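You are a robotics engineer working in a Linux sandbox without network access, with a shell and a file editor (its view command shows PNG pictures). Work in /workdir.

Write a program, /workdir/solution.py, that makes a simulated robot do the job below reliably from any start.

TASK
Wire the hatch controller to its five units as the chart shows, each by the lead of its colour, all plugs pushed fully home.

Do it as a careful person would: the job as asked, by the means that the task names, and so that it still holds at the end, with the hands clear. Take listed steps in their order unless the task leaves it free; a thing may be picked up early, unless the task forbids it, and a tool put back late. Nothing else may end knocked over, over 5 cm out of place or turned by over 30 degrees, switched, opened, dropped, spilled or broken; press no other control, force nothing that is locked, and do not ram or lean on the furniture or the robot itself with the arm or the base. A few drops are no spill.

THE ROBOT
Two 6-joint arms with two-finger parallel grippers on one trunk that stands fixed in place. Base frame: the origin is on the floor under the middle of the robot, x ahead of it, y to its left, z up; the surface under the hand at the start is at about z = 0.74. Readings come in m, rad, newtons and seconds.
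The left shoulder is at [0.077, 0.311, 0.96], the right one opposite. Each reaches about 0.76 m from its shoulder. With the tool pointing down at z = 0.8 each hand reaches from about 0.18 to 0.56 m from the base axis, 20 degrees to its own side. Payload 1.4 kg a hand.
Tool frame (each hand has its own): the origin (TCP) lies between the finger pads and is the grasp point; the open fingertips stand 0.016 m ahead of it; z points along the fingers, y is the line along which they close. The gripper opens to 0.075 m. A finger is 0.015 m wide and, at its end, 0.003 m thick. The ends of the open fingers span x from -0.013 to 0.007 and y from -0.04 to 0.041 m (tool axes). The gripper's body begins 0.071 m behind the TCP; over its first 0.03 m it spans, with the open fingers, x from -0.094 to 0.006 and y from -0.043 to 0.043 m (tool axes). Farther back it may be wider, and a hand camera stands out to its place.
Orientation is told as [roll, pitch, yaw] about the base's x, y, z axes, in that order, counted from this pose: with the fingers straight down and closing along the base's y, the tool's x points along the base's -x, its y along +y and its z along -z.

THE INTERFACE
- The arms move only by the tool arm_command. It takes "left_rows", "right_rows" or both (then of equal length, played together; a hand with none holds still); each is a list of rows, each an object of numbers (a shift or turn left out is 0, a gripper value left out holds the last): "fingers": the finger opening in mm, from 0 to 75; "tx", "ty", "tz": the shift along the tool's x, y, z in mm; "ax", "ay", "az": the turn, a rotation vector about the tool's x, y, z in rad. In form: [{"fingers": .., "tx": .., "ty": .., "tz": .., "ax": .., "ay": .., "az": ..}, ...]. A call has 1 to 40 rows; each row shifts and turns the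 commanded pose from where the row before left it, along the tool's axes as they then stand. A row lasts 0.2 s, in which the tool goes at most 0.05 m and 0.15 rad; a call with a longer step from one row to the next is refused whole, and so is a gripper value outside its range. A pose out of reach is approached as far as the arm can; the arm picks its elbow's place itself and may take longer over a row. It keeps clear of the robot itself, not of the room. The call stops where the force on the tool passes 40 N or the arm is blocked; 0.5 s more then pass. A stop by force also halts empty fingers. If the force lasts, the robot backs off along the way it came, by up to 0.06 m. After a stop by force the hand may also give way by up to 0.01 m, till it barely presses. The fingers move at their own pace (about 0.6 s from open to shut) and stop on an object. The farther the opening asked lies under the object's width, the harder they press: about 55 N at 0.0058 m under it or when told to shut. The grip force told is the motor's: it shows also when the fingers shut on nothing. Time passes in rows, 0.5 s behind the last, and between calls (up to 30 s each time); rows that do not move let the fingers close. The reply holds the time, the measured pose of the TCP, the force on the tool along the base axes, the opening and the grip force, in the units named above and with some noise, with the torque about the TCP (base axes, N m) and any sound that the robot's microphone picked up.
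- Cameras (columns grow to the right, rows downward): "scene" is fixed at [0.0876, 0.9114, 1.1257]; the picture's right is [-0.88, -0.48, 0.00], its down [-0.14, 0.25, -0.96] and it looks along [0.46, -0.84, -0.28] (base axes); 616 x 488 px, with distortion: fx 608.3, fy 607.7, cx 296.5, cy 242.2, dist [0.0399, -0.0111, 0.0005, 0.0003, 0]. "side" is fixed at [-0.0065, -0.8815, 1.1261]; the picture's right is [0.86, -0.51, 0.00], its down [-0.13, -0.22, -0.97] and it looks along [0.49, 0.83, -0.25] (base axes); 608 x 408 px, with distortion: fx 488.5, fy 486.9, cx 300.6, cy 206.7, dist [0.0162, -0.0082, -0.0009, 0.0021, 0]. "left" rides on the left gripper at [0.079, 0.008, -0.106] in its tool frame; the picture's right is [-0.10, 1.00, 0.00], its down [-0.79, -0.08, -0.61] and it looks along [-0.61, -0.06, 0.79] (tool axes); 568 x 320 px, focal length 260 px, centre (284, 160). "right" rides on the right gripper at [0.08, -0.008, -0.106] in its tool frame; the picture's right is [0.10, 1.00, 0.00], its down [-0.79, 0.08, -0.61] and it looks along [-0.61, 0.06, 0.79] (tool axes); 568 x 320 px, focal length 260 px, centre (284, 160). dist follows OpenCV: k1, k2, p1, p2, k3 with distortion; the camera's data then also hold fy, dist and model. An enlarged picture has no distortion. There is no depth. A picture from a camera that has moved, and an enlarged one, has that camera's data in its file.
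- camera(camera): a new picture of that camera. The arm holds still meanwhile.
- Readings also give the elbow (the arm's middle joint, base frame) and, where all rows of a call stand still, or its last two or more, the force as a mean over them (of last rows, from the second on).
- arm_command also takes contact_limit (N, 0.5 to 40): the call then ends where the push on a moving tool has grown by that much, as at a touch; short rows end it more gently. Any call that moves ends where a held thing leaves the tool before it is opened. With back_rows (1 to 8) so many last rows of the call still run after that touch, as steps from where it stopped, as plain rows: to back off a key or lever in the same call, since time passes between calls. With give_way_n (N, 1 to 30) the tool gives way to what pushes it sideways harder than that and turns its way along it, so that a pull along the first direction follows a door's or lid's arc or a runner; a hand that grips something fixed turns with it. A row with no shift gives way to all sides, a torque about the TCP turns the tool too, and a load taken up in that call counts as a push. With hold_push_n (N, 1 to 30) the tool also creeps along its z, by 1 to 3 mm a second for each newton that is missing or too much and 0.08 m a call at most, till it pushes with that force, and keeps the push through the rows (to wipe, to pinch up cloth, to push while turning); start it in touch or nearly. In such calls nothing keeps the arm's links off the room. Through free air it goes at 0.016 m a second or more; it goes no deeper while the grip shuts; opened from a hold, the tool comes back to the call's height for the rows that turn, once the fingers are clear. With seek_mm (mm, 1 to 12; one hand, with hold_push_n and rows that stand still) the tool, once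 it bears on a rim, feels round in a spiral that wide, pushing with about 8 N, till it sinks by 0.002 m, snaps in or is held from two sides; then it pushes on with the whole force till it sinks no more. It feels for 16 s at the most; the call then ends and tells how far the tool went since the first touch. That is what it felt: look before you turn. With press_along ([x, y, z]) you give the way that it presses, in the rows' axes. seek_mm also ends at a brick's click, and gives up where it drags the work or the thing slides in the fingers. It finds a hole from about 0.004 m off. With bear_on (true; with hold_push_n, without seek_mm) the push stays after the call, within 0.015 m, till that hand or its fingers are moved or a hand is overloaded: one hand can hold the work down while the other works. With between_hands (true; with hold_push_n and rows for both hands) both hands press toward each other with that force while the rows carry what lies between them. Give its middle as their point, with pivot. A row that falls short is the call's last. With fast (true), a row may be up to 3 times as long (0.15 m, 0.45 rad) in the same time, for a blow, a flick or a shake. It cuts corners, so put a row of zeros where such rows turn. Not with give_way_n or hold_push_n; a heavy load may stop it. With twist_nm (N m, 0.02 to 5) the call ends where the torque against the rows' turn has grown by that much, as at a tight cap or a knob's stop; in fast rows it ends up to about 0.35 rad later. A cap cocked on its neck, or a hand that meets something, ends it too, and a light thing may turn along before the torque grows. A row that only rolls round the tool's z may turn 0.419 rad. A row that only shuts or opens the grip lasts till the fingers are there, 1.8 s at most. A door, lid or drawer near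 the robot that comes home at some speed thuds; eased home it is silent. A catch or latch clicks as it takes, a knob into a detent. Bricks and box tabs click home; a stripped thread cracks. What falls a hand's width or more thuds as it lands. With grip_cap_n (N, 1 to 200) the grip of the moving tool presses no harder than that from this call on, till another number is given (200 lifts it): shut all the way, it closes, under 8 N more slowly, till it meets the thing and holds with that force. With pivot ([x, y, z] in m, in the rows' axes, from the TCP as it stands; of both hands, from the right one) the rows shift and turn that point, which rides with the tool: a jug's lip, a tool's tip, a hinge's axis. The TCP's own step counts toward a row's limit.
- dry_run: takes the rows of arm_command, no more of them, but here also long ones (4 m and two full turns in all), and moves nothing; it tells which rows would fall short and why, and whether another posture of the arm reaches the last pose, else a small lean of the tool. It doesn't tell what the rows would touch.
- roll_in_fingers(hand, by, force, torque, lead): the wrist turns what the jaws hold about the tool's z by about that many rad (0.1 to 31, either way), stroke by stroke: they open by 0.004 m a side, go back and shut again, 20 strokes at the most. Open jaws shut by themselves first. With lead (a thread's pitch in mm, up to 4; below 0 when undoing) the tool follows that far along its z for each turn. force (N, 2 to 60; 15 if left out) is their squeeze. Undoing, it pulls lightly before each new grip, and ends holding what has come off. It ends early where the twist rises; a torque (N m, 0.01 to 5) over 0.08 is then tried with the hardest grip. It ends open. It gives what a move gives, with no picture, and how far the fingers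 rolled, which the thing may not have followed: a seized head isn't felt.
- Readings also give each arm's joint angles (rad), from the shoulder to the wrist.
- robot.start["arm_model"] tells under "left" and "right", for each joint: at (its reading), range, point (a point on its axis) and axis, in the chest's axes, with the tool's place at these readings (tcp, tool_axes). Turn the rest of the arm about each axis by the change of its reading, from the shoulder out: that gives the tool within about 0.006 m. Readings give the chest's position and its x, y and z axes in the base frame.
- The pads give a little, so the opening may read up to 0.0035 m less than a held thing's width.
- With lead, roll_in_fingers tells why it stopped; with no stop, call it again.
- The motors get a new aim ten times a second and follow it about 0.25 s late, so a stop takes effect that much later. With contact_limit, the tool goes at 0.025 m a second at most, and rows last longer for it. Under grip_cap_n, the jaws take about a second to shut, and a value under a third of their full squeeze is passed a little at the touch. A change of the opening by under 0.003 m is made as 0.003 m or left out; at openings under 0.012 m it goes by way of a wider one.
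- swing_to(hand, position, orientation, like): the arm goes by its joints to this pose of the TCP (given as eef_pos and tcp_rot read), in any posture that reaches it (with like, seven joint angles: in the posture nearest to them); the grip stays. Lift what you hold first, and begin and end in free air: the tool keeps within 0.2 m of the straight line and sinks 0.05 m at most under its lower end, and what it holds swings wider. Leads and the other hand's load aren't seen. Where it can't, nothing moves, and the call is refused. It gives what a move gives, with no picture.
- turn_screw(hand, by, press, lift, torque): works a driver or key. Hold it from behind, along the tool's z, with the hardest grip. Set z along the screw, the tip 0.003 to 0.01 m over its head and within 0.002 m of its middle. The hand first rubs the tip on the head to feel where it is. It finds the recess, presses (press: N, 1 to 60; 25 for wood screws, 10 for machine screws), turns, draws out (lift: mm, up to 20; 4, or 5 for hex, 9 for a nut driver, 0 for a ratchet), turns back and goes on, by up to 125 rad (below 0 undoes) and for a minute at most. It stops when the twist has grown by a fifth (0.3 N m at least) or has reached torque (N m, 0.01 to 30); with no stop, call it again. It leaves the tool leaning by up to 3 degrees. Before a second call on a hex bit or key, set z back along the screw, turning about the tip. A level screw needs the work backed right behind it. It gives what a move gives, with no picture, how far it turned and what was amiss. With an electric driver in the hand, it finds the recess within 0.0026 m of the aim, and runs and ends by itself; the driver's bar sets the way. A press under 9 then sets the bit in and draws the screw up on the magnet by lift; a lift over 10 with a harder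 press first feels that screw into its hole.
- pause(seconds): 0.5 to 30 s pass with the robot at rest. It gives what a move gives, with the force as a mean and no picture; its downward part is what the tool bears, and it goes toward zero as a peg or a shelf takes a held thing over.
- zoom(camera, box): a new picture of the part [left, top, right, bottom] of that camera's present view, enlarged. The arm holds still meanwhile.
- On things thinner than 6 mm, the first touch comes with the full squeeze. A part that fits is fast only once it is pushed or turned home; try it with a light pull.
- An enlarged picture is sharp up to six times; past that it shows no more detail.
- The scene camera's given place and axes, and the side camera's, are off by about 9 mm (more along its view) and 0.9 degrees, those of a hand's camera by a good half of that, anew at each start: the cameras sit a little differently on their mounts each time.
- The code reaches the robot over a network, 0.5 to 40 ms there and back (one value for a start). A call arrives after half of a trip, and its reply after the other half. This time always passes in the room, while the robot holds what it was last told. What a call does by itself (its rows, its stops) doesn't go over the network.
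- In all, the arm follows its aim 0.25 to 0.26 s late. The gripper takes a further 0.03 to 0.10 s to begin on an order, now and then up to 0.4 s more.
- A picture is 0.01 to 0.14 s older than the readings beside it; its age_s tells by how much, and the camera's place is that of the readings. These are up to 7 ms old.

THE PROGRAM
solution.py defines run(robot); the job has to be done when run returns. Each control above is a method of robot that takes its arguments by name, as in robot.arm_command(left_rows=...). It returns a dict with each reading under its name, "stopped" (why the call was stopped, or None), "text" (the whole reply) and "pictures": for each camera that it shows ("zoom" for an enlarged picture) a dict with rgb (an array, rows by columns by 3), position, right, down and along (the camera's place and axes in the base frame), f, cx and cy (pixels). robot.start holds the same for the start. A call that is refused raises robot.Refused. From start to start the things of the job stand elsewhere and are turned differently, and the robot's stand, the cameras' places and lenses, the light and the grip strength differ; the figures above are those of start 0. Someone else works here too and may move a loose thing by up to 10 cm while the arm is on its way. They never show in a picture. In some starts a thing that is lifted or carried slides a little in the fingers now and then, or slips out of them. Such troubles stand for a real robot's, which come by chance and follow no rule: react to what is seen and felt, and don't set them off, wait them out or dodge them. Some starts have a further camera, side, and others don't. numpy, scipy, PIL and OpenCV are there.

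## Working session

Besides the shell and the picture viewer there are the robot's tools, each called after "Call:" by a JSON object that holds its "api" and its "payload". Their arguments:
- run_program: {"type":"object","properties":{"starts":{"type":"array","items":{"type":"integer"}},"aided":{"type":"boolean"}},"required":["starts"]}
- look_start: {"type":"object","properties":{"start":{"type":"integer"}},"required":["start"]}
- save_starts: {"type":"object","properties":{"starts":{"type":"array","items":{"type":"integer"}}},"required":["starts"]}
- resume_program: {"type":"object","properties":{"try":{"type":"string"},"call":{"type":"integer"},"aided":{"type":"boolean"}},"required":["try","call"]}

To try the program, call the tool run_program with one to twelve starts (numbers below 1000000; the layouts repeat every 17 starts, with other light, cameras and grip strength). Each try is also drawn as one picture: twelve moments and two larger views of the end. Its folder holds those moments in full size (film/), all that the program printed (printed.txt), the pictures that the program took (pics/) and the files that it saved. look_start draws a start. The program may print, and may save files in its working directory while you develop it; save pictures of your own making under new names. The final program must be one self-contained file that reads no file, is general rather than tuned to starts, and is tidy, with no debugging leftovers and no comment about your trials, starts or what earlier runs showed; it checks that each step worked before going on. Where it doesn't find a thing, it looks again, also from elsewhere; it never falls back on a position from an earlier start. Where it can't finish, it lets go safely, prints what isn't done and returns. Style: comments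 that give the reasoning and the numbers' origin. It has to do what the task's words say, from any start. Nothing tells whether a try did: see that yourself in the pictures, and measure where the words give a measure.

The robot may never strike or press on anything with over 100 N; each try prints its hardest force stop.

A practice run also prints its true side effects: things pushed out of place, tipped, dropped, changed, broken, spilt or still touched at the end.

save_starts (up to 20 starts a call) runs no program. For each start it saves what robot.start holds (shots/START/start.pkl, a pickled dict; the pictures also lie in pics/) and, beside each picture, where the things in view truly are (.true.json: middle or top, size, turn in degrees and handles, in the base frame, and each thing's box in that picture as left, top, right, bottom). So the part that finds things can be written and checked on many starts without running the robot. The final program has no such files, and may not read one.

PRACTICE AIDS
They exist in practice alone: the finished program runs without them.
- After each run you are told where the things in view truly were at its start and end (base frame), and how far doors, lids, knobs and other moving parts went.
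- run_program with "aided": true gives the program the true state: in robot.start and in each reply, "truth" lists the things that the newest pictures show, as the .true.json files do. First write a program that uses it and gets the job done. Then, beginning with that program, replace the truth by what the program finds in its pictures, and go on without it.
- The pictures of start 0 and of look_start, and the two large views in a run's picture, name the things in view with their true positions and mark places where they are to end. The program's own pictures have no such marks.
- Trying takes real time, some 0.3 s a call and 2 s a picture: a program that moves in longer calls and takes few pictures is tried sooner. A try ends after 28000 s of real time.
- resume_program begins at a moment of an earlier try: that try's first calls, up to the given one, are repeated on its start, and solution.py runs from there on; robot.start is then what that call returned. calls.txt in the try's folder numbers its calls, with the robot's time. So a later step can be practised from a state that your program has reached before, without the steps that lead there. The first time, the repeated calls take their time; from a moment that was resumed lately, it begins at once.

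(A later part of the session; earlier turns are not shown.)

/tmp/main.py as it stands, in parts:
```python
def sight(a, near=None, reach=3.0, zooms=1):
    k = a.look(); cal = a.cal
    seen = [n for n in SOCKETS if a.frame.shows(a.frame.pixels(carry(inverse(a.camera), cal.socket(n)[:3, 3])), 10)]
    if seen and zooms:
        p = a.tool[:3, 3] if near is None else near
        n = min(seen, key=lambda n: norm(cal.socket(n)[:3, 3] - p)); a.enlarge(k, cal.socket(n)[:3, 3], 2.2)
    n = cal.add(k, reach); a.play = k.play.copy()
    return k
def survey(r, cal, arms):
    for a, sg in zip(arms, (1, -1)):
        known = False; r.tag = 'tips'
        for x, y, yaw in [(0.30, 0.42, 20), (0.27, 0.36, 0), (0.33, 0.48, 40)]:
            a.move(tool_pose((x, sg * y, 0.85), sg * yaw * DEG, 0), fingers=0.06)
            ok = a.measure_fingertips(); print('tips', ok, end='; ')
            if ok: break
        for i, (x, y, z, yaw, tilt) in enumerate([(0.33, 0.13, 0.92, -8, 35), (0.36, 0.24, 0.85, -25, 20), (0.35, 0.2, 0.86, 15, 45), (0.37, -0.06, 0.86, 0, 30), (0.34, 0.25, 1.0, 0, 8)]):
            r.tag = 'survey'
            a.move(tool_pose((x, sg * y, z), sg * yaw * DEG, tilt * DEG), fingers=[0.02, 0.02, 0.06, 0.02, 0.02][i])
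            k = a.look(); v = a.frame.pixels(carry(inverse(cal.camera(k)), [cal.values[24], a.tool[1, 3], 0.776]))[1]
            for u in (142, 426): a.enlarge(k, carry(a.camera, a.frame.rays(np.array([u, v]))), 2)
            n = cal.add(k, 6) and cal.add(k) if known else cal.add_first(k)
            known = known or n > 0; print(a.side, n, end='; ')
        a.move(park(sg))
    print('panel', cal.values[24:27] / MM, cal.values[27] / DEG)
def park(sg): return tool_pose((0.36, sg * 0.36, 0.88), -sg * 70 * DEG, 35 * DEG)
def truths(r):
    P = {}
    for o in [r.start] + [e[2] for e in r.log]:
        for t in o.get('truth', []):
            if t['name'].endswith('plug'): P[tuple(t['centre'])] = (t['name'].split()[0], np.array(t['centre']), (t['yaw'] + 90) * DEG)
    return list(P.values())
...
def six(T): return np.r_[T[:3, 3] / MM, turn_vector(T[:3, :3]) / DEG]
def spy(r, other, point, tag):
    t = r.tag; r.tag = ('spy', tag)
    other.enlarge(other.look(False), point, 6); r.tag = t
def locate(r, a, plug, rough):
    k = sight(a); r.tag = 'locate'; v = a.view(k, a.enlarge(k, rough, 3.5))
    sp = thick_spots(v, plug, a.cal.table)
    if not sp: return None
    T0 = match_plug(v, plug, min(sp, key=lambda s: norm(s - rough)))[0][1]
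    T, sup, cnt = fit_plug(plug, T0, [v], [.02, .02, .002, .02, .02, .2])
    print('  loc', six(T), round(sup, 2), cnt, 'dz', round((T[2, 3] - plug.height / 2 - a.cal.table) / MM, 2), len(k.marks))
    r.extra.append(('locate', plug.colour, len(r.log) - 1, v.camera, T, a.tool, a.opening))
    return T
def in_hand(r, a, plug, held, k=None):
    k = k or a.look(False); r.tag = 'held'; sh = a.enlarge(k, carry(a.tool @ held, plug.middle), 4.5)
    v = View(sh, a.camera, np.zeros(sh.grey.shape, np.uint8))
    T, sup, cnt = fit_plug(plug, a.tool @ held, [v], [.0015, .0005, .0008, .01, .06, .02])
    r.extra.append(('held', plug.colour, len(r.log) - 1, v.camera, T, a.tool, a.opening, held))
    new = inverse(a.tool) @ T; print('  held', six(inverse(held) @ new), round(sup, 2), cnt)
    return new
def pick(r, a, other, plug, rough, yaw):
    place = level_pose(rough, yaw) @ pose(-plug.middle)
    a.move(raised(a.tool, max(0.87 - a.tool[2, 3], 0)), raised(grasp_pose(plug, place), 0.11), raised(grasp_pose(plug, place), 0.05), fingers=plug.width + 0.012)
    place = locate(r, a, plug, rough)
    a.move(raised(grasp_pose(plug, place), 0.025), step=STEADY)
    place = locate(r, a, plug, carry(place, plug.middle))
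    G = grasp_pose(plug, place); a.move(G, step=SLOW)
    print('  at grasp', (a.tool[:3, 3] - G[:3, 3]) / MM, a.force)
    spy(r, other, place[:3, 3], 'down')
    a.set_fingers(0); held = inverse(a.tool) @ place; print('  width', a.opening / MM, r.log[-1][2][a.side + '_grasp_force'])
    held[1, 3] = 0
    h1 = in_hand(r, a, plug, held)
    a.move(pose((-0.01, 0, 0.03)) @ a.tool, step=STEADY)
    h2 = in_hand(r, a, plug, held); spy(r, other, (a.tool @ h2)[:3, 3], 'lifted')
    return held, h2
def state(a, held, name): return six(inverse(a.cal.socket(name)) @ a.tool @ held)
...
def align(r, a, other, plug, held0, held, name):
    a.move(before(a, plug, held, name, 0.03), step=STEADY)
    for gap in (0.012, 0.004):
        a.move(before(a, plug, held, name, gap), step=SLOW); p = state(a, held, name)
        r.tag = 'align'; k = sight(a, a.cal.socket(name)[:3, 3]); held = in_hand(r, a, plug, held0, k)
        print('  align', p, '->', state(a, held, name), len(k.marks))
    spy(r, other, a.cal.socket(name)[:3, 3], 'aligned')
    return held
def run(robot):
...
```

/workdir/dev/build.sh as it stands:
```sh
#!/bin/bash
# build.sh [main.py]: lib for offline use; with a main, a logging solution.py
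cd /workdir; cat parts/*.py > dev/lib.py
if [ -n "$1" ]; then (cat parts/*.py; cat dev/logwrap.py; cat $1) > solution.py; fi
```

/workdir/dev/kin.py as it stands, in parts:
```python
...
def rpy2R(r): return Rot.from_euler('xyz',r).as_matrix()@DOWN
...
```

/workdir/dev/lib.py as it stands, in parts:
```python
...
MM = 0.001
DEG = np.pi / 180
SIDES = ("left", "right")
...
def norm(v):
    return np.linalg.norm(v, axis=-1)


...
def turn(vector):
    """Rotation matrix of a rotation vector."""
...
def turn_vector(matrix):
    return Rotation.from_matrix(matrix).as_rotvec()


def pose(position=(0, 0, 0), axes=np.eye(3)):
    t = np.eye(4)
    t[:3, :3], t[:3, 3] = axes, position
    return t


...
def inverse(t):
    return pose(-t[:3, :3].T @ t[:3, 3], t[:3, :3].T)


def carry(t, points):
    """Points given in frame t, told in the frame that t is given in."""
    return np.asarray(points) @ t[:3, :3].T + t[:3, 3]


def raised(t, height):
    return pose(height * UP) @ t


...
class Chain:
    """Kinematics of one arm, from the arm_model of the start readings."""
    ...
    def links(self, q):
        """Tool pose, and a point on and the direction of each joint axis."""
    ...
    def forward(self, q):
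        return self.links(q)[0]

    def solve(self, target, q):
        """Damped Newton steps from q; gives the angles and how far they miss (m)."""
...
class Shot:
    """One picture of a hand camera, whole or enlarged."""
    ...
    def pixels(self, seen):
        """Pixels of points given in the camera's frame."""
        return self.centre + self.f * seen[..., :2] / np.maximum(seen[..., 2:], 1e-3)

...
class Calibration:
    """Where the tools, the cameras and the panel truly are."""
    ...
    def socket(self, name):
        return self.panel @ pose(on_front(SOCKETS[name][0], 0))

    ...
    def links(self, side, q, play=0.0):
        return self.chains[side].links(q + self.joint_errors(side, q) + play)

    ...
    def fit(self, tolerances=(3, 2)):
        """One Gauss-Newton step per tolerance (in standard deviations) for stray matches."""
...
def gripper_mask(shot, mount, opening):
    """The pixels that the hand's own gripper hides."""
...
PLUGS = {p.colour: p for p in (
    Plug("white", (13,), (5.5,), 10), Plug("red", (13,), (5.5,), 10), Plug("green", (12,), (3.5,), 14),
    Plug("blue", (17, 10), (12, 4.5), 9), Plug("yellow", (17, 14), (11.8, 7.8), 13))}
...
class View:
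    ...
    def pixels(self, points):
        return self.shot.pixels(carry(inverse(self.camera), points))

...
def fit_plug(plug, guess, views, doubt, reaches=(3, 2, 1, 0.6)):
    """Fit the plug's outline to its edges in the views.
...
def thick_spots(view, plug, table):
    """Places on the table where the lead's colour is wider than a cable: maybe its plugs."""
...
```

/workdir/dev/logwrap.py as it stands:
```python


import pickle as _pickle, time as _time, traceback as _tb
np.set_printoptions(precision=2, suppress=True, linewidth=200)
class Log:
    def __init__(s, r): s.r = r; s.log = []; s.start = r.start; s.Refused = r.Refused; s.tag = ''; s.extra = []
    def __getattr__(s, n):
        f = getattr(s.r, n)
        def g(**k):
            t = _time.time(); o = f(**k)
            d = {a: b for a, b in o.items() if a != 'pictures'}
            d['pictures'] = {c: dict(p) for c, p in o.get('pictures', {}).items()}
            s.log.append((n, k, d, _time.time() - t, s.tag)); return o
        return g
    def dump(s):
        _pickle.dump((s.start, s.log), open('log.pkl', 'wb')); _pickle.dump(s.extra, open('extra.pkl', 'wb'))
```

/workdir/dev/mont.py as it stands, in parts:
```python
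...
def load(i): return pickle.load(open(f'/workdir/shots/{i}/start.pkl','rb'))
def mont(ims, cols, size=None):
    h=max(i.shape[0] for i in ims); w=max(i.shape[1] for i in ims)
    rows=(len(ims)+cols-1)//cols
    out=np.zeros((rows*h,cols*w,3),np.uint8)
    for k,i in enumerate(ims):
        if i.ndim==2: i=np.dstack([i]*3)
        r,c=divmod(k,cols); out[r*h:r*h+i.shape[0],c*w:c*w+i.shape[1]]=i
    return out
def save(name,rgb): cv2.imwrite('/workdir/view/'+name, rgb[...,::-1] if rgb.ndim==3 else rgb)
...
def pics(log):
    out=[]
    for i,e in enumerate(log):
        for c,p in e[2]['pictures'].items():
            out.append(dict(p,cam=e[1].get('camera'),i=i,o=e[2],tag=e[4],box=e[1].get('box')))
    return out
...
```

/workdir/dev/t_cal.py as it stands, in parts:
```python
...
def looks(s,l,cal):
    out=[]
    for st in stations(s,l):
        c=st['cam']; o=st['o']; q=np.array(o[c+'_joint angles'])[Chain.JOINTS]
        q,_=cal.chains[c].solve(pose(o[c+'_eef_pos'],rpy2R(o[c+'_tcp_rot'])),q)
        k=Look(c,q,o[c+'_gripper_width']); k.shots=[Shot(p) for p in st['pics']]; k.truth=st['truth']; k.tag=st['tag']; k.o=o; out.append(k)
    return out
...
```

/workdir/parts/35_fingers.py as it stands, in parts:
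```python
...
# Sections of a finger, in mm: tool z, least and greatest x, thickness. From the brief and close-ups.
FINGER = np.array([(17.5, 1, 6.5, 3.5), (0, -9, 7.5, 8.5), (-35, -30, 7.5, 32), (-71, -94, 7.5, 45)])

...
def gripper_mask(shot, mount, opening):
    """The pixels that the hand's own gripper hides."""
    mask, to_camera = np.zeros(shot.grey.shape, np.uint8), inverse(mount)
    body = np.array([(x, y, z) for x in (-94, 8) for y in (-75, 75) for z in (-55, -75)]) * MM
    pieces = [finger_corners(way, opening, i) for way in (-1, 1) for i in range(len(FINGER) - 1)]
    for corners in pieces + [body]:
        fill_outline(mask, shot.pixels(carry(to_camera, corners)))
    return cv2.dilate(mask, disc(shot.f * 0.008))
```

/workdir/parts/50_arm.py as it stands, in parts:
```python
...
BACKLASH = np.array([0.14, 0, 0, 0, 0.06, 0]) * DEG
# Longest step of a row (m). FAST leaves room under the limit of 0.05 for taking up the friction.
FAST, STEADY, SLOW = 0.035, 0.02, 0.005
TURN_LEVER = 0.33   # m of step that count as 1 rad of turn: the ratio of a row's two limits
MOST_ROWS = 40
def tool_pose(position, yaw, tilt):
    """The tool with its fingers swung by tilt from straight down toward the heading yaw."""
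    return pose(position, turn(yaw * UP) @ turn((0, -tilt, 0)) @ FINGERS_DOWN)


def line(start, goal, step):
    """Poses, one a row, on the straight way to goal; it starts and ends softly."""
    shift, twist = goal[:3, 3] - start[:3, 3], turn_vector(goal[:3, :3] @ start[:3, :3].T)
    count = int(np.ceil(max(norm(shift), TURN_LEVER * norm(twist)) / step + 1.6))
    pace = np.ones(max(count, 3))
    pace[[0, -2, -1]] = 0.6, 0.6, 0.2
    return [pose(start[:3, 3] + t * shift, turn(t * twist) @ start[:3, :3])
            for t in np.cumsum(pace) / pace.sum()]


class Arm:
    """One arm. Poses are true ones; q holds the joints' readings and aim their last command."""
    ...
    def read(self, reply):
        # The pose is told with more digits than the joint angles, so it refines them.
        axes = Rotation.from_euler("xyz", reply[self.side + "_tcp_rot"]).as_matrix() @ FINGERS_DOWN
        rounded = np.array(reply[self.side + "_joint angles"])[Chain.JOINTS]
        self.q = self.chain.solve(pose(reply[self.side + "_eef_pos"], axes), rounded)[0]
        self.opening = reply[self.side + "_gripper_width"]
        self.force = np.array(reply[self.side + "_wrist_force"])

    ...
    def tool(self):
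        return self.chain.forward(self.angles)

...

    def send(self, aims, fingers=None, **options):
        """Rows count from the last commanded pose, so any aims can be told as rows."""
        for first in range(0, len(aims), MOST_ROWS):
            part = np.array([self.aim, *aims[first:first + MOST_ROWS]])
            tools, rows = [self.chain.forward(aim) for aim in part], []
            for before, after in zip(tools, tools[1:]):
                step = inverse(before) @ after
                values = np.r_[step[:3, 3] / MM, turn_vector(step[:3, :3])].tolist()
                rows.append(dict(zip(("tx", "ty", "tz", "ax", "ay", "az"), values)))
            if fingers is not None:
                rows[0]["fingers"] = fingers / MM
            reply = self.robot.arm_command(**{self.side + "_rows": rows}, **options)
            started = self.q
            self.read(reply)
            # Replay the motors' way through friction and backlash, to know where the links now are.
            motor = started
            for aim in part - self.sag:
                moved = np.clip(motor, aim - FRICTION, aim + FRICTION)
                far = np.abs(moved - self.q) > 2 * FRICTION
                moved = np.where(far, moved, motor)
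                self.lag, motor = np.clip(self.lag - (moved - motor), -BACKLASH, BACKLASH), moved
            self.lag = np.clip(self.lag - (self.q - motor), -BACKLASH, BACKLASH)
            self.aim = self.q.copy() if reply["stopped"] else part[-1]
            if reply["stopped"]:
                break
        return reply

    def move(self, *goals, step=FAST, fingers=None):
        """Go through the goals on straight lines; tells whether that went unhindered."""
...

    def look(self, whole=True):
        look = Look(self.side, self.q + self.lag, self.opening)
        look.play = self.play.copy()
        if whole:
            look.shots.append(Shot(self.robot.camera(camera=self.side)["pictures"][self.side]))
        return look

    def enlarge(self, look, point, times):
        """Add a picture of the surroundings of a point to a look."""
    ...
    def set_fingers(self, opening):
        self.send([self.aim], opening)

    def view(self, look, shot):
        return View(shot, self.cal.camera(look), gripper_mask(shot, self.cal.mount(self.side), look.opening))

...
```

View /workdir/view/a.png

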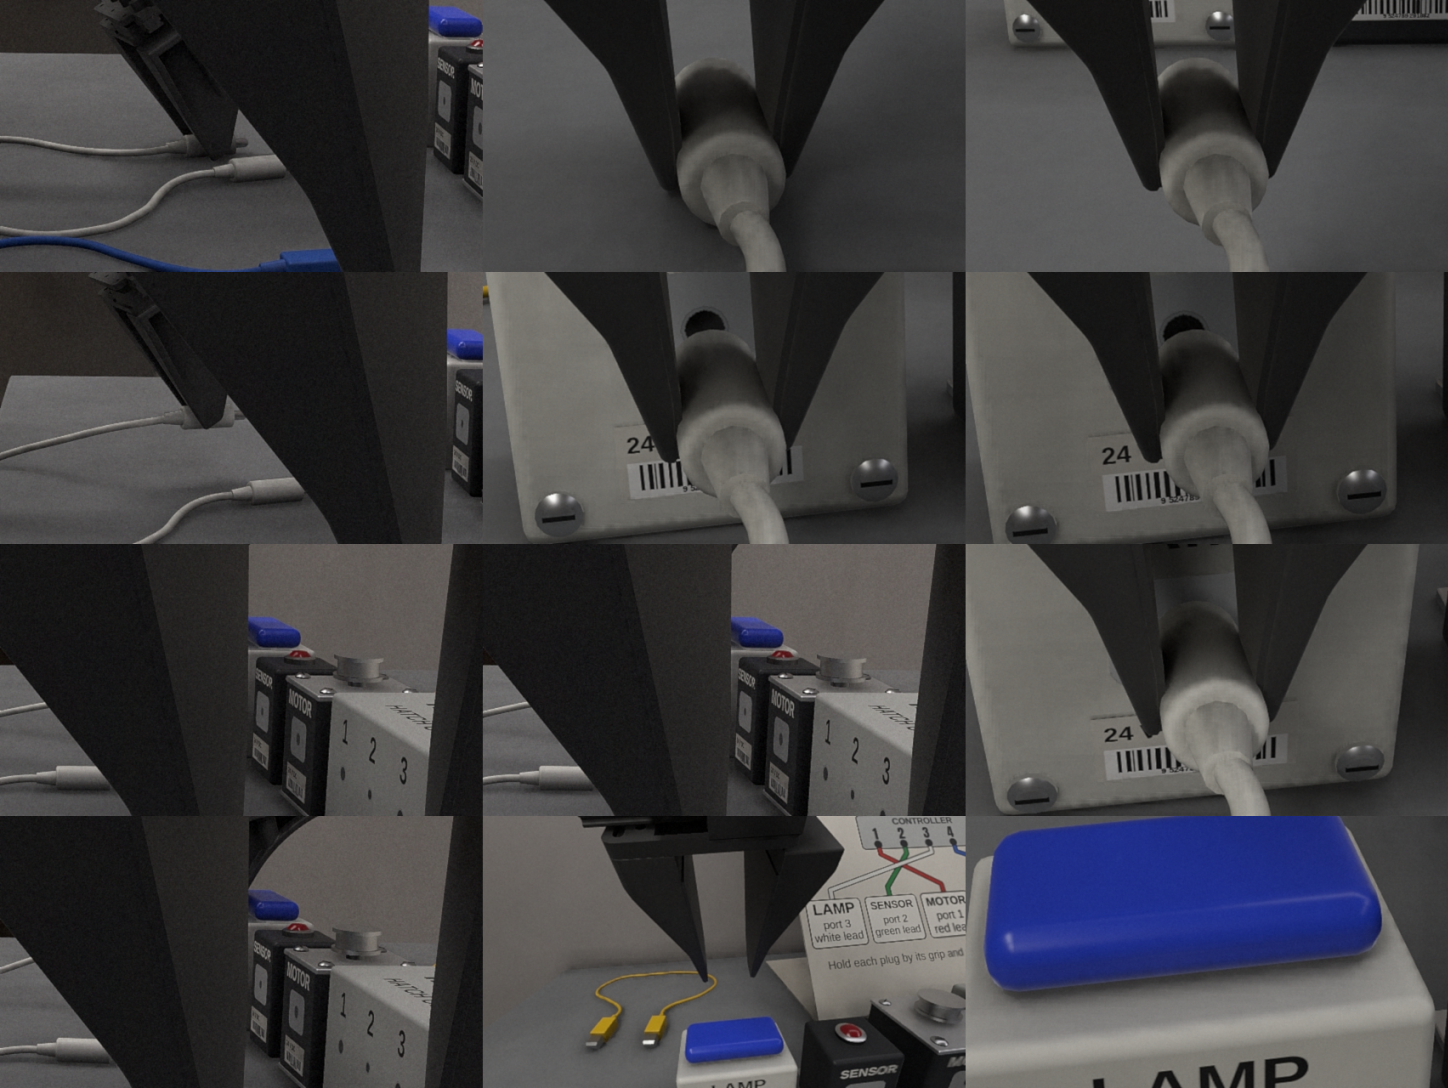

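```bash
cd /workdir && cat > dev/t_k.py <<'EOF'
import sys; sys.path.insert(0,'/workdir/dev')
from t_cal import *
def rowsT(rows):
    T=np.eye(4)
    for r in rows: T=T@pose([r.get(a,0)*MM for a in('tx','ty','tz')],turn(np.array([r.get(a,0) for a in('ax','ay','az')])))
    return T
def P(o,c): return pose(o[c+'_eef_pos'],rpy2R(o[c+'_tcp_rot']))
def Q(ch,o,c): return ch.solve(P(o,c),np.array(o[c+'_joint angles'])[Chain.JOINTS])[0]
if __name__=='__main__':
  s,l=run(6,0); ch=Chain(s,'left'); A=[e for e in l if e[0]=='arm_command']
  i=[k for k,e in enumerate(A) if 'seek_mm' in e[1]][0]
  C=P(A[i+3][2],'left')@inverse(rowsT(A[i+3][1]['left_rows']))
  for e in A[i:i+3]:
    o=e[2]; q=Q(ch,o,'left'); aim=ch.solve(C,q)[0]; T,p,ax=ch.links(q); J=np.vstack([np.cross(ax,T[:3,3]-p).T,ax.T])
    tau=-J.T@np.r_[o['left_wrist_force'],o['left_moment']]; print('dq',(aim-q)*1e3,'tau',tau,'K',tau/(aim-q))
  print(J); print(ch.low,ch.high); print(p,T[:3,3])
  print(A[-1][2]['text'][-400:]); print(A[-1][2].keys())
EOF
python3 dev/t_k.py; grep -v -E "^(left_|right_|time_s| +File|    |Trace)" runs/006_start3/printed.txt | sed -n 33,38p
```

```text
dq [  -2.06   12.19  -32.37 -214.28   -9.98    9.76] tau [-0.45 -1.28 -4.98 -3.52  0.14 -0.06] K [ 220.08 -105.17  153.88   16.43  -14.12   -5.88]
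dq [  -2.06   12.19  -32.37 -214.28   -9.98    9.76] tau [-0.32 -1.08 -5.05 -3.67  0.11  0.03] K [155.37 -88.72 156.1   17.13 -10.55   3.44]
dq [  -6.     13.46  -32.77 -208.72    4.23    7.96] tau [-0.53  0.13 -3.85 -3.    0.01 -0.07] K [ 88.51   9.73 117.57  14.36   2.44  -8.39]
[[-0.   -0.16 -0.38 -0.24  0.    0.  ]
 [-0.43 -0.   -0.   -0.    0.17 -0.04]
 [-0.   -0.41 -0.25 -0.04 -0.01  0.  ]
 [ 0.   -0.01 -0.01 -0.01  0.94 -0.33]
 [ 0.    1.    1.    1.    0.01  0.03]
 [-1.    0.   -0.   -0.    0.33  0.94]]
[-2.58 -1.54  0.03 -1.54  0.03 -2.06] [3.02 2.06 3.05 1.54 3.11 2.06]
[[0.06 0.3  0.92]
 [0.08 0.3  0.96]
 [0.24 0.3  1.17]
 [0.45 0.3  1.04]
 [0.51 0.3  0.98]
 [0.49 0.3  0.94]] [0.49 0.3  0.8 ]
22]
right_wrist_force: [-2.4, 1.3, -1.0]
right_moment: [-0.04, 0.02, 0.01]
right_gripper_width: 0.0203
right_grasp_force: 0.1
right_joint angles: [-0.421, 0.209, 0.0, 2.018, 0.993, 0.96, -1.674]
right_elbow: [0.1281, -0.3311, 1.218]
left joints allow a turn about the tool's z of: [2.094, -2.094]
chest position: [0.0001, -0.0001, 0.96]
chest axes: [[1.0, 0.0, 0.0], [0.0, 1.0, 0.0], [0.0, 0.0, 1.0]]
dict_keys(['stopped', 'text', 'time_s', 'left_eef_pos', 'left_tcp_rot', 'left_wrist_force', 'left_moment', 'left_gripper_width', 'left_grasp_force', 'left_joint angles', 'left_elbow', 'right_eef_pos', 'right_tcp_rot', 'right_wrist_force', 'right_moment', 'right_gripper_width', 'right_grasp_force', 'right_joint angles', 'right_elbow', "left joints allow a turn about the tool's z of", 'chest position', 'chest axes', 'truth', 'pictures'])
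  held [-1.04  0.04  0.37  0.39  0.07 -0.41] 0.81 82
  held [-0.65  0.02  0.24  0.43 -0.09 -0.34] 0.79 80
  held [-0.9   0.12  0.3   0.37  0.   -0.12] 0.79 80
  align [-20.3    0.89   0.52   0.27   0.17  -0.17] -> [-21.42   1.07   0.18   0.29   0.31   0.05] 14
  held [-0.84  0.11  0.3   0.41 -0.07 -0.11] 0.79 80
  align [-11.11  -0.77   1.33  -0.3   -0.13   0.15] -> [-11.39  -0.94   1.18  -0.25  -0.23   0.15] 14
```

```bash
cd /workdir
cat > dev/t_mask.py <<'EOF'
import sys; sys.path.insert(0,'/workdir/dev')
from t_shape import *
s,l=run(6,0); ex=pickle.load(open('runs/006_start0/extra.pkl','rb')); e=[e for e in ex if e[0]=='after'][0]; M=inverse(e[5])@e[3]
P=[p for p in pics(l) if p['cam']=='left' and p['box'] is None]
ims=[]
for p in (P[2],P[-1]):
    w=[e[2]['left_gripper_width'] for e in l[:p['i']] if e[0]=='arm_command'][-1]; sh=Shot(p); m=gripper_mask(sh,M,w)
    im=(255*(sh.rgb/255)**0.55).astype(np.uint8); im=cv2.resize(im,None,fx=2.5,fy=2.5,interpolation=cv2.INTER_CUBIC)
    cs,_=cv2.findContours(cv2.resize(m,None,fx=2.5,fy=2.5,interpolation=cv2.INTER_NEAREST),cv2.RETR_LIST,cv2.CHAIN_APPROX_SIMPLE); cv2.drawContours(im,cs,-1,(255,0,255),1)
    if len(sys.argv)>1:
      for z in range(-60,21,10):
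        for way in(-1,1):
          for x,y,c in [(7.5,y,(0,255,0)) for y in (0,10,20,30)]+[(x,0,(255,255,0)) for x in(-10,-20,-30,-40,-50)]:
            u=(sh.pixels(carry(inverse(M),np.array([x,way*(w/2/MM+y),z])*MM))+.5)*2.5; cv2.circle(im,tuple(int(a) for a in u),1,c,-1)
    ims.append(im[::-1,::-1][:480,230:1130])
save('a.png',mont(ims,2))
EOF
python3 dev/t_mask.py 1
```

```text
(no output)
```

View /workdir/view/a.png

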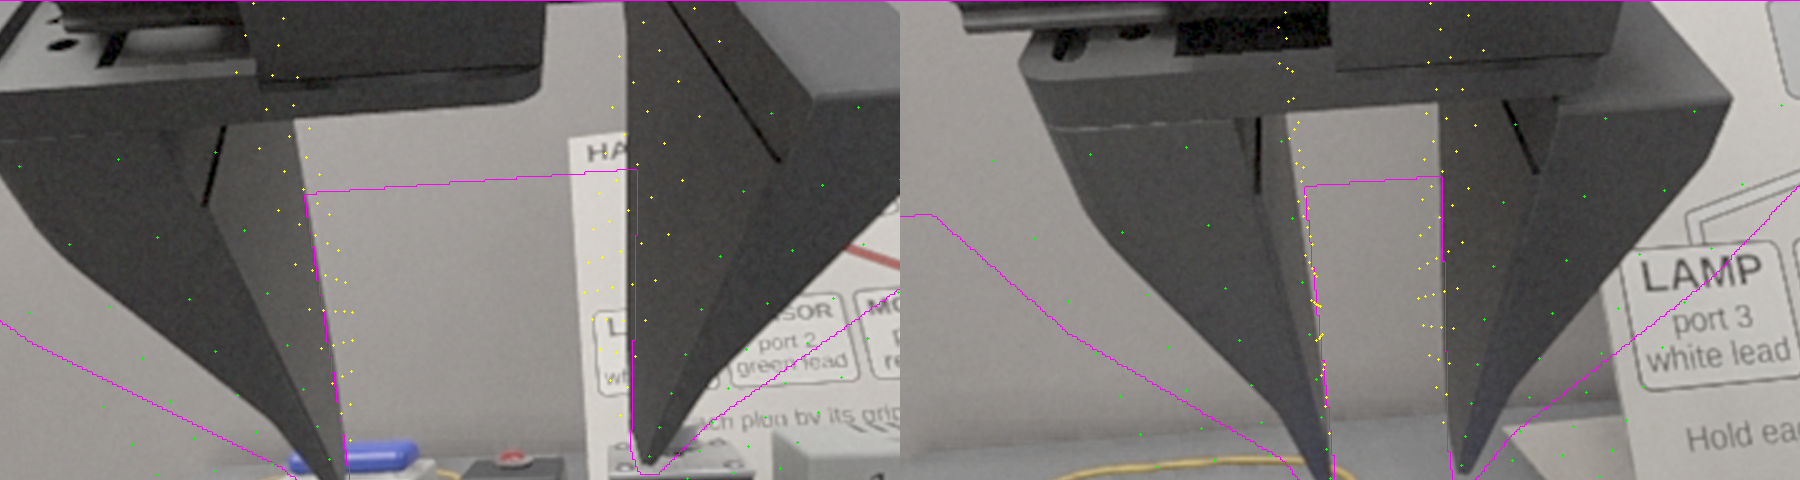

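```bash
cd /workdir && python3 - <<'EOF'
p='/workdir/parts/35_fingers.py'; s=open(p).read()
s=s.replace("[(17.5, 1, 6.5, 3.5), (0, -9, 7.5, 8.5), (-35, -30, 7.5, 32), (-71, -94, 7.5, 45)]","[(17.5, 1, 6.5, 3.5), (-3, -11, 7.5, 5.5), (-35, -30, 7.5, 19), (-71, -94, 7.5, 32)]")
s=s.replace("for z in (-55, -75)","for z in (-60, -75)")
open(p,'w').write(s)
p='/workdir/parts/50_arm.py'; s=open(p).read()
s=s.replace('''        for first in range(0, len(aims), MOST_ROWS):
''','''        aims = self.within_rows(aims)
        for first in range(0, len(aims), MOST_ROWS):
''')
s=s.replace('''    def send(self''','''    def within_rows(self, aims):
        """The aims, with more put between those that lie farther apart than a row can go."""
        spaced = []
        for before, after in zip([self.aim, *aims], aims):
            count = int(distance(self.chain.forward(before), self.chain.forward(after)) / LONGEST) + 1
            spaced += list(np.linspace(before, after, count + 1)[1:])
        return spaced

    def send(self''')
s=s.replace('''def line(start''','''def distance(start, goal):
    step = inverse(start) @ goal
    return max(norm(step[:3, 3]), TURN_LEVER * norm(turn_vector(step[:3, :3])))


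def line(start''')
s=s.replace("count = int(np.ceil(max(norm(shift), TURN_LEVER * norm(twist)) / step + 1.6))\n    pace = np.ones(max(count, 3))","pace = np.ones(max(int(distance(start, goal) / step + 2.6), 3))")
s=s.replace("FAST, STEADY, SLOW = 0.035, 0.02, 0.005","LONGEST, FAST, STEADY, SLOW = 0.046, 0.035, 0.02, 0.005")
s=s.replace("# Longest step","STIFFNESS = np.array([80.0, 80, 80, 10, 10, 10])   # N m per rad\n# Longest step")
s=s.replace('''    def look(self''','''    def strained(self, goal, point, force):
        """The aim at which the joints hold the tool at goal while it pushes with a force at a point."""
        angles = self.chain.solve(goal, self.angles)[0]
        _, pivots, axes = self.chain.links(angles)
        return angles - self.angles + self.q + self.sag + np.cross(axes, point - pivots) @ force / STIFFNESS

    def look(self''')
open(p,'w').write(s)
p='/workdir/dev/logwrap.py'; s=open(p).read()
s+='''_out = open('out.txt', 'w'); say = print
def print(*a, **k): say(*a, **k, file=_out, flush=True)
def notes(o): return [t for t in o['text'].split('\\n') if not t.startswith(('left_', 'right_', 'chest', 'time_s', 'head pan', 'left joints', 'right joints'))]
'''
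open(p,'w').write(s)
p='/workdir/dev/exp_common.py'; s=open(p).read()
s=s.replace("def park(sg): return tool_pose((0.36, sg * 0.36, 0.88), -sg * 70 * DEG, 35 * DEG)","def park(sg): return tool_pose((0.38, sg * 0.38, 0.87), -sg * 80 * DEG, 40 * DEG)")
s=s.replace("a.move(park(sg))","a.move(park(sg), fingers=0.075)")
s=s.replace("def locate(r, a, plug, rough):","def locate(r, a, plug, rough, T0=None):")
s=s.replace('''    sp = thick_spots(v, plug, a.cal.table)
    if not sp: return None
    T0 = match''','''    sp = thick_spots(v, plug, a.cal.table)
    if T0 is None: T0 = match''')
s=s.replace("place = locate(r, a, plug, carry(place, plug.middle))","place = locate(r, a, plug, carry(place, plug.middle), place)")
s=s.replace("a.move(raised(a.tool, max(0.87 - a.tool[2, 3], 0)), raised(grasp","assert a.move(raised(a.tool, max(0.85 - a.tool[2, 3], 0)), raised(grasp")
s=s.replace("a.move(before(a, plug, held, name, 0.03), step=STEADY)","assert a.move(before(a, plug, held, name, 0.03), step=STEADY)")
open(p,'w').write(s)
EOF
cat > dev/exp2.py <<'EOF'
def fine(r, a, plug, held, name):
    rng = np.random.default_rng(1)
    for i in range(10):
        G = pose(np.r_[0, rng.uniform(-1.2, 1.2, 2)] * MM) @ before(a, plug, held, name, 0.005)
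        rec = dict(side=a.side, a0=a.angles, want=a.chain.solve(G, a.angles)[0], q0=a.q, aim0=a.aim, sag=a.sag.copy(), lag0=a.lag)
        a.move(G, step=SLOW); rec.update(q1=a.q, aim1=a.aim, lag1=a.lag, guess=a.angles); r.tag = 'fine'; sight(a, a.cal.socket(name)[:3, 3])
        rec.update(a1=a.angles, err=(a.tool[:3, 3] - G[:3, 3]) / MM); r.extra.append(('fine', rec))
def push(r, a, plug, held, name, F, lateral=(), ahead=0.001):
    S = a.cal.socket(name); x = state(a, held, name)[0] * MM; G = S @ pose((min(x + ahead, 0.001), 0, 0)) @ inverse(held); p = carry(S, (min(x + plug.nose, 0.003), 0, 0))
    aims = list(np.linspace(a.aim, a.strained(G, p, S[:3, 0] * F), 3)[1:]) + [a.strained(G, p, S[:3, :3] @ (F, y, z)) for y, z in lateral]
    o = a.send(aims); print('  push', F, state(a, held, name), a.force, np.round((a.aim - a.q) * 1e3), notes(o))
    r.extra.append(('push', a.side, F, a.aim, a.q, a.force, o[a.side + '_moment'], a.sag.copy())); return o
def run(robot):
    r = Log(robot)
    try:
        cal = Calibration(r.start); arms = [Arm(r, cal, s) for s in SIDES]
        survey(r, cal, arms); P = truths(r)
        for n, (i, col, name) in enumerate([(0, 'white', 'LAMP'), (1, 'green', 'port 2'), (1, 'blue', 'READER')]):
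            a, other, plug = arms[i], arms[1 - i], PLUGS[col]
            if n == 1: assert other.move(raised(other.tool, 0.05), park(1), fingers=0.075)
            c, p, y = max([v for v in P if v[0] == col], key=lambda v: v[1][1] * (-1 if n == 2 else 1)); print(col, name, p, round(y / DEG))
            if n == 1 and cal.socket(name)[1, 3] > 0.06: continue
            held0, held = pick(r, a, other, plug, p, y)
            held = align(r, a, other, plug, held0, held, name)
            if n < 2: fine(r, a, plug, held, name)
            a.move(before(a, plug, held, name, -0.002), step=SLOW); print('  in', state(a, held, name), a.force); r.tag = 'push'
            push(r, a, plug, held, name, 3); spy(r, other, cal.socket(name)[:3, 3], 'in')
            for amp in (1.5, 2.5, 3.5):
                if state(a, held, name)[0] * MM + plug.nose > 0.003: break
                sight(a, cal.socket(name)[:3, 3]); print('  seen', state(a, held, name))
                push(r, a, plug, held, name, 3, [(amp * np.cos(t), amp * np.sin(t)) for t in np.arange(9) * np.pi / 4] + [(0, 0)])
            for F in (6, 10, 14, 18, 22, 26, 30):
                o = push(r, a, plug, held, name, F)
                if o['stopped'] or norm(a.force) > 33: break
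            k = sight(a, cal.socket(name)[:3, 3]); h = in_hand(r, a, plug, held0, k); print('  seen', state(a, h, name)); spy(r, other, cal.socket(name)[:3, 3], 'pushed')
            cal.looks.remove(k); cal.fit()
            push(r, a, plug, held, name, 0, ahead=-0.001)
            k = sight(a, cal.socket(name)[:3, 3]); h = in_hand(r, a, plug, held0, k); print('  seen', state(a, h, name))
            a.set_fingers(plug.width + 0.012); print('  open', state(a, held, name), a.force)
            G = pose((-0.002, 0, 0.04)) @ a.tool; a.move(G, step=STEADY); print('  off', (a.tool[:3, 3] - G[:3, 3]) / MM)
            k = sight(a); r.tag = 'after'; v = a.view(k, a.enlarge(k, carry(cal.socket(name), plug.middle), 4)); r.extra.append(('after', col, len(r.log) - 1, a.camera, cal.socket(name), a.tool, a.opening))
            T, sup, cnt = fit_plug(plug, cal.socket(name), [v], [.005, .0003, .0002, .01, .01, .01]); print('  after', six(inverse(cal.socket(name)) @ T), round(sup, 2))
            spy(r, other, cal.socket(name)[:3, 3], 'after')
        r.extra.append(('cal', cal.values.copy()))
    except Exception: print(_tb.format_exc()[-600:]); say('EXC')
    finally: r.dump()
EOF
cat dev/exp_common.py dev/exp2.py > /tmp/main.py; dev/build.sh /tmp/main.py; cd /tmp && python3 -c "import sys; sys.path.insert(0,'/workdir'); import solution"
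```

```text
(no output)
```

Call:
{"api": "run_program", "payload": {"starts": [0,3,11], "aided": true}}

```text
start 0: the program ran to its end; ended at 180 s after 276 calls; force stops 0; side effects: none; picture: runs/007_start0/film.png
truly, at the start (base frame, m): red lead middle [0.741, -0.307, 0.743]; red plug middle [0.621, -0.303, 0.746], turned 119.0 degrees; red plug middle [0.65, -0.356, 0.746], turned 119.0 degrees; green lead middle [0.275, -0.258, 0.742]; green plug middle [0.371, -0.203, 0.746], turned -75.0 degrees; green plug middle [0.386, -0.26, 0.746], turned -75.0 degrees; white lead middle [0.287, 0.197, 0.742]; white plug middle [0.376, 0.253, 0.746], turned -75.0 degrees; white plug middle [0.395, 0.197, 0.746], turned -74.0 degrees; yellow lead middle [0.736, 0.397, 0.743]; yellow plug middle [0.633, 0.437, 0.747], turned 84.0 degrees; yellow plug middle [0.627, 0.378, 0.747], turned 84.0 degrees; blue lead middle [0.299, 0.0, 0.742]; blue plug middle [0.399, 0.035, 0.745], turned -84.0 degrees; blue plug middle [0.407, -0.023, 0.745], turned -87.0 degrees
truly, at the end (base frame, m): red lead middle [0.741, -0.307, 0.743]; red plug middle [0.621, -0.303, 0.746], turned 119.0 degrees; red plug middle [0.65, -0.356, 0.746], turned 119.0 degrees; green lead middle [0.353, -0.056, 0.749]; green plug middle [0.492, 0.038, 0.778], turned -90.0 degrees; green plug middle [0.386, -0.253, 0.746], turned -170.0 degrees; white lead middle [0.334, 0.259, 0.749]; white plug middle [0.485, 0.3, 0.778], turned -90.0 degrees; white plug middle [0.4, 0.198, 0.747], turned -98.0 degrees; yellow lead middle [0.736, 0.397, 0.743]; yellow plug middle [0.633, 0.437, 0.747], turned 84.0 degrees; yellow plug middle [0.627, 0.378, 0.747], turned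 84.0 degrees; blue lead middle [0.353, -0.161, 0.743]; blue plug middle [0.403, 0.028, 0.745], turned -15.0 degrees; blue plug middle [0.48, -0.276, 0.745], turned -115.0 degrees; wiring chart middle [0.719, -0.014, 0.873], turned -87.0 degrees

start 3: the program ran to its end; ended at 177 s after 277 calls; force stops 0; side effects: none; picture: runs/007_start3/film.png
truly, at the start (base frame, m): red lead middle [0.504, -0.538, 0.743]; red plug middle [0.438, -0.451, 0.746], turned 54.0 degrees; red plug middle [0.402, -0.499, 0.746], turned 54.0 degrees; green lead middle [0.28, -0.229, 0.742]; green plug middle [0.361, -0.153, 0.746], turned -62.0 degrees; green plug middle [0.389, -0.206, 0.746], turned -62.0 degrees; white lead middle [0.275, 0.243, 0.743]; white plug middle [0.378, 0.21, 0.746], turned -124.0 degrees; white plug middle [0.345, 0.16, 0.746], turned -124.0 degrees; yellow lead middle [0.625, 0.382, 0.743]; yellow plug middle [0.522, 0.424, 0.747], turned 83.0 degrees; yellow plug middle [0.515, 0.365, 0.747], turned 83.0 degrees; blue lead middle [0.296, 0.043, 0.742]; blue plug middle [0.404, 0.06, 0.745], turned -97.0 degrees; blue plug middle [0.397, 0.0, 0.745], turned -97.0 degrees
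truly, at the end (base frame, m): red lead middle [0.504, -0.538, 0.743]; red plug middle [0.438, -0.451, 0.746], turned 54.0 degrees; red plug middle [0.402, -0.499, 0.746], turned 54.0 degrees; green lead middle [0.371, -0.191, 0.758]; green plug middle [0.441, -0.013, 0.778], turned -89.0 degrees; green plug middle [0.427, -0.189, 0.746], turned -31.0 degrees; white lead middle [0.287, 0.244, 0.748]; white plug middle [0.435, 0.25, 0.778], turned -90.0 degrees; white plug middle [0.345, 0.16, 0.746], turned -124.0 degrees; yellow lead middle [0.625, 0.382, 0.743]; yellow plug middle [0.522, 0.424, 0.747], turned 83.0 degrees; yellow plug middle [0.515, 0.365, 0.747], turned 83.0 degrees; blue lead middle [0.314, -0.203, 0.743]; blue plug middle [0.382, -0.019, 0.745], turned -13.0 degrees; blue plug middle [0.428, -0.31, 0.746], turned -117.0 degrees; wiring chart middle [0.662, -0.053, 0.873], turned -89.0 degrees

start 11: the program ran to its end; ended at 49 s after 61 calls; force stops 0; side effects: none; picture: runs/007_start11/film.png
truly, at the start (base frame, m): red lead middle [0.559, -0.415, 0.743]; red plug middle [0.451, -0.402, 0.746], turned 99.0 degrees; red plug middle [0.46, -0.461, 0.746], turned 99.0 degrees; green lead middle [0.15, -0.187, 0.714]; green plug middle [0.249, -0.147, 0.747], turned -86.0 degrees; green plug middle [0.254, -0.208, 0.746], turned -86.0 degrees; white lead middle [0.301, 0.16, 0.743]; white plug middle [0.409, 0.189, 0.746], turned -90.0 degrees; white plug middle [0.405, 0.126, 0.746], turned -93.0 degrees; yellow lead middle [0.719, 0.285, 0.743]; yellow plug middle [0.63, 0.351, 0.747], turned 69.0 degrees; yellow plug middle [0.608, 0.295, 0.747], turned 69.0 degrees; blue lead middle [0.296, -0.033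, 0.742]; blue plug middle [0.403, -0.018, 0.745], turned -97.0 degrees; blue plug middle [0.392, -0.076, 0.745], turned -99.0 degrees; wiring chart middle [0.672, -0.093, 0.873], turned -88.0 degrees
truly, at the end (base frame, m): red lead middle [0.559, -0.415, 0.743]; red plug middle [0.451, -0.402, 0.746], turned 99.0 degrees; red plug middle [0.46, -0.461, 0.746], turned 99.0 degrees; green lead middle [0.15, -0.187, 0.714]; green plug middle [0.249, -0.147, 0.747], turned -86.0 degrees; green plug middle [0.254, -0.208, 0.746], turned -86.0 degrees; white lead middle [0.301, 0.16, 0.743]; white plug middle [0.409, 0.189, 0.746], turned -90.0 degrees; white plug middle [0.405, 0.126, 0.746], turned -93.0 degrees; yellow lead middle [0.719, 0.285, 0.743]; yellow plug middle [0.63, 0.351, 0.747], turned 69.0 degrees; yellow plug middle [0.608, 0.295, 0.747], turned 69.0 degrees; blue lead middle [0.296, -0.033, 0.742]; blue plug middle [0.403, -0.018, 0.745], turned -97.0 degrees; blue plug middle [0.392, -0.076, 0.745], turned -99.0 degrees; wiring chart middle [0.672, -0.093, 0.873], turned -88.0 degrees
EXC
```

```bash
cd /workdir && cut -c1-220 runs/007_start3/out.txt
```

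```text
tips False; tips True; left 28; left 18; left 13; left 25; left 21; tips True; right 29; right 21; right 18; right 21; right 23; panel [464.87 -48.72 771.41] -0.09314768664925935
white LAMP [0.38 0.21 0.75] -34
  loc [401.7  203.21 740.69   0.08   0.19 -33.8 ] 0.97 107 dz -1.32 13
  loc [401.75 203.24 740.59   0.24   0.01 -33.83] 0.98 96 dz -1.5 12
  at grasp [-1.32  0.43 -0.47] [-0.5 -0.2  0.5]
  width 11.2 53.1
  held [-0.71 -0.02  0.33 -0.01 -0.35 -0.37] 0.65 55
  held [-0.57  0.06  0.35  0.01 -0.37 -0.2 ] 0.53 44
  held [-0.97 -0.04  0.47 -0.   -0.43 -0.52] 0.42 35
  align [-21.89  -0.26  -0.91   0.17   0.12  -0.16] -> [-21.67  -1.03  -0.12   0.02  -0.05  -0.37] 10
  held [-1.12  0.1   0.55  0.02 -0.72 -0.22] 0.5 42
  align [-15.31   0.02  -0.88  -0.15   0.25   0.16] -> [-15.33   0.32  -0.52  -0.12  -0.07   0.45] 10
  in [-10.42   0.44  -0.11   0.06   0.43  -0.01] [-5.9 -0.6  4.9]
  push 3 [-8.67  0.14  1.21 -0.09 -0.06  0.13] [-2.3 -0.3 -1.1] [ -3.  -6. -14. -79.   5.  -4.] []
  seen [-9.39  0.26  0.73  0.01  0.08  0.  ]
  push 3 [-9.    0.66  0.83  0.11  0.07  0.13] [-0.3 -0.8 -1. ] [ -4.  -4. -17. -80.   6.  -3.] []
  seen [-9.21  0.23  0.76  0.01  0.11  0.1 ]
  push 3 [-8.98  1.11  0.66  0.01  0.11  0.25] [-2.5  0.9 -0.3] [ -4.  -4. -18. -80.   5.  -4.] []
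  seen [-8.96  0.23  0.74 -0.01  0.09  0.12]
  push 3 [-8.96  0.42  0.63  0.14  0.1   0.04] [-5.4  1.5 -0.6] [ -4.  -4. -18. -80.   4.  -2.] []
  push 6 [-7.77  0.24  1.07  0.1  -0.19  0.03] [-6.7 -0.4 -1.2] [  -3.  -11.  -34. -145.   10.   -2.] []
  push 10 [-5.6  -0.14  1.44 -0.02 -0.58  0.13] [-9.3 -0.2 -0.7] [  -8.  -20.  -59. -229.   18.   -4.] []
  push 14 [-6.91 -0.4   0.31  0.01 -0.08 -0.12] [-0.3 -0.7 -3.8] [0. 0. 0. 0. 0. 0.] ['stops so far: 1', 'stopped in row 2 (left hand): the arm was blocked; the commanded pose is now the measured one']
  held [-1.13 -0.28  0.17 -0.02  0.4  -1.01] 0.44 36
  seen [-6.36 -0.07  0.28 -0.01  0.94 -0.77]
  push 0 [-6.39  0.28  0.56  0.05 -0.19 -0.03] [ 0.9 -0.8 -0.4] [ 0. -1.  0. -3. -1. -0.] ['stops so far: 1']
  held [-1.14 -0.25  0.23 -0.03  0.35 -0.93] 0.41 34
  seen [-6.28 -0.06  0.35 -0.03  0.86 -0.72]
  open [-6.13  0.21  0.72 -0.04 -0.31  0.07] [-0.8 -0.3  0.6]
  off [ 3.77 -0.23  1.76]
  after [-5.46  0.23  0.27  0.08 -0.17  0.03] 0.88
green port 2 [ 0.36 -0.15  0.75] 28
  loc [ 382.59 -144.07  739.39    0.05    0.12   27.91] 1.0 110 dz -1.61 18
  loc [ 381.84 -144.61  739.21   -0.09    0.31   27.92] 1.0 100 dz -1.66 16
  at grasp [ 0.32 -0.35  0.22] [ 0.6 -0.6  3.5]
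  width 10.399999999999999 53.2
  held [-0.13  0.01  0.35 -0.03  0.19 -0.2 ] 0.65 53
  held [ 0.07 -0.01  0.31 -0.03  0.05 -0.27] 0.66 54
  held [-0.01  0.02  0.27 -0.03  0.18 -0.16] 0.56 45
  align [-24.88   0.18  -0.44  -0.34  -0.03   0.04] -> [-25.18   0.74  -0.56  -0.22   0.12   0.13] 16
  held [ 0.08 -0.04  0.22 -0.04  0.16 -0.28] 0.55 45
  align [-17.6   -0.57   0.27  -0.25   0.1    0.13] -> [-17.7   -0.46   0.02  -0.24   0.09   0.01] 15
  in [-13.29  -1.56  -1.01   0.05   0.04   0.24] [-2.9 -2.6  0.8]
  push 3 [-10.81  -0.83   0.54   0.37  -0.33  -0.09] [-4.  -1.5  0.1] [ -5.  -8. -17. -42.  27.   5.] ['stops so far: 1']
  push 6 [-7.05 -2.43  0.27  0.2  -0.61 -0.73] [-6.  -0.9 -1.8] [-20. -15. -27. -96.  49.  -2.] ['stops so far: 1']
  push 10 [-1.03 -2.66  0.16  0.14 -1.3  -1.04] [-10.9  -2.2  -0.9] [ -30.  -25.  -44. -157.   80.   -3.] ['stops so far: 1']
  push 14 [ 1.8  -3.06  0.57 -0.1  -1.44 -0.74] [-17.4  -2.1  -1.7] [ -50.  -23.  -74. -224.  115.   -1.] ['stops so far: 1']
  push 18 [ 7.1  -3.55  0.8   0.16 -2.05 -1.11] [-22.1  -5.   -2.7] [ -59.  -34.  -86. -284.  153.   -1.] ['heard: snap', 'stops so far: 1']
  push 22 [ 8.21 -3.74  1.11  0.01 -1.99 -1.32] [-26.8  -6.1  -2.8] [ -73.  -45.  -91. -366.  191.   -3.] ['stops so far: 1']
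  push 26 [ 2.08 -3.13 -0.22  0.06 -0.48 -0.39] [-2.9 -0.8 -1.5] [0. 0. 0. 0. 0. 0.] ['stops so far: 2', 'stopped in row 2 (right hand): the arm was blocked (hand on something outside); the commanded pose is now the meas
  held [ 0.07 -0.01  0.25 -0.04  0.25 -0.21] 0.54 43
  seen [ 0.33 -0.15 -0.16  0.22 -0.35 -0.02]
  push 0 [-0.33  1.03  0.05  0.46 -0.49 -0.23] [ 0.5  0.6 -1.1] [ -0.  -4.  -8.  14. -10.  -2.] ['stops so far: 2']
  held [ 0.04  0.01  0.26 -0.02  0.3  -0.16] 0.55 44
  seen [-0.16  0.02 -0.11  0.32 -0.32 -0.12]
  open [-0.13  0.04 -0.15  0.33 -0.42 -0.34] [-1.   0.4 -0.6]
  off [3.68 1.52 2.14]
  after [-0.33 -0.01 -0.06 -0.06 -0.12 -0.18] 1.0
blue READER [0.4  0.   0.74] -7
  loc [421.77   1.14 737.94   0.05   0.35  -6.67] 0.82 110 dz -1.88 18
  loc [421.3    1.19 738.18  -0.06   0.86  -6.75] 0.8 97 dz -1.57 14
  at grasp [3.97 0.3  0.21] [0.3 0.2 3.4]
  width 15.8 53.4
  held [-1.11  0.1   0.41  0.05 -0.17 -0.38] 0.68 69
  held [-1.02  0.13 -0.25  0.18  1.16 -0.32] 0.55 55
  held [-1.23 -0.15 -0.09 -0.11  0.91 -1.15] 0.49 49
  align [-27.82  24.82  -0.67   5.28   0.01   2.58] -> [-27.79  24.89  -0.76   4.96  -0.22   1.81] 0
  held [-1.26 -0.15 -0.07 -0.16  0.94 -1.15] 0.48 48
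  align [-20.24  25.02  -1.96   5.17   0.39   2.46] -> [-20.28  25.02  -1.95   5.11   0.43   2.47] 0
  in [-13.92  25.08  -0.53   5.33   0.57   2.74] [-4.2  5.8  0.3]
  push 3 [-10.2   25.07   1.39   5.12  -0.62   2.92] [ 1.4  3.5 -2. ] [-17. -15. -32. -45.  88. -34.] ['stops so far: 2']
  seen [-10.2   25.07   1.39   5.12  -0.62   2.92]
  push 3 [-10.1   25.23   1.34   4.94  -0.52   2.78] [-2.3  4.6 -1.5] [-18.  -5. -47. -41.  83. -35.] ['stops so far: 2']
  seen [-10.1   25.23   1.34   4.94  -0.52   2.78]
  push 3 [-10.09  25.52   1.24   4.89  -0.52   2.75] [-5.9  5.4 -1.2] [-20.  -5. -48. -40.  82. -36.] ['stops so far: 2']
  seen [-10.09  25.52   1.24   4.89  -0.52   2.75]
  push 3 [-10.    25.54   1.64   4.89  -0.51   2.86] [-2.9  5.5 -2.2] [-19.  -4. -47. -42.  83. -34.] ['stops so far: 2']
  push 6 [-8.97 25.12  2.31  4.8  -0.74  2.86] [-7.3  3.6 -2.3] [ -17.  -10.  -62. -109.   77.  -34.] ['stops so far: 2']
  push 10 [-7.75 24.92  2.6   4.76 -1.02  2.95] [-12.6   4.1  -2.8] [ -14.  -18.  -88. -194.   71.  -32.] ['stops so far: 2']
  push 14 [-19.47  32.94  -2.57   6.46   1.8    3.35] [-1.   0.4 -1.4] [0. 0. 0. 0. 0. 0.] ['stops so far: 3', 'stopped in row 2 (right hand): the arm was blocked; the commanded pose is now the measured one']
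  held [-1.41 -0.14 -0.03 -0.07  1.02 -1.11] 0.46 46
  seen [-19.62  32.94  -2.53   6.55   1.88   3.39]
  push 0 [-15.05  24.37   0.31   3.64  -0.35   3.87] [ 3.5  6.6 -2. ] [-28. -18.  -1.  16.  76. -13.] ['stops so far: 3']
  held [-1.37 -0.1  -0.16 -0.15  1.25 -1.07] 0.48 48
  seen [-15.15  24.41   0.23   3.63  -0.05   3.95]
  open [-9.69 -3.36  4.89 -1.14 -1.67  0.  ] [ 2.6 -0.2 -0.9]
  off [11.77 -4.31 10.91]
  after [0. 0. 0. 0. 0. 0.] 0.0
```

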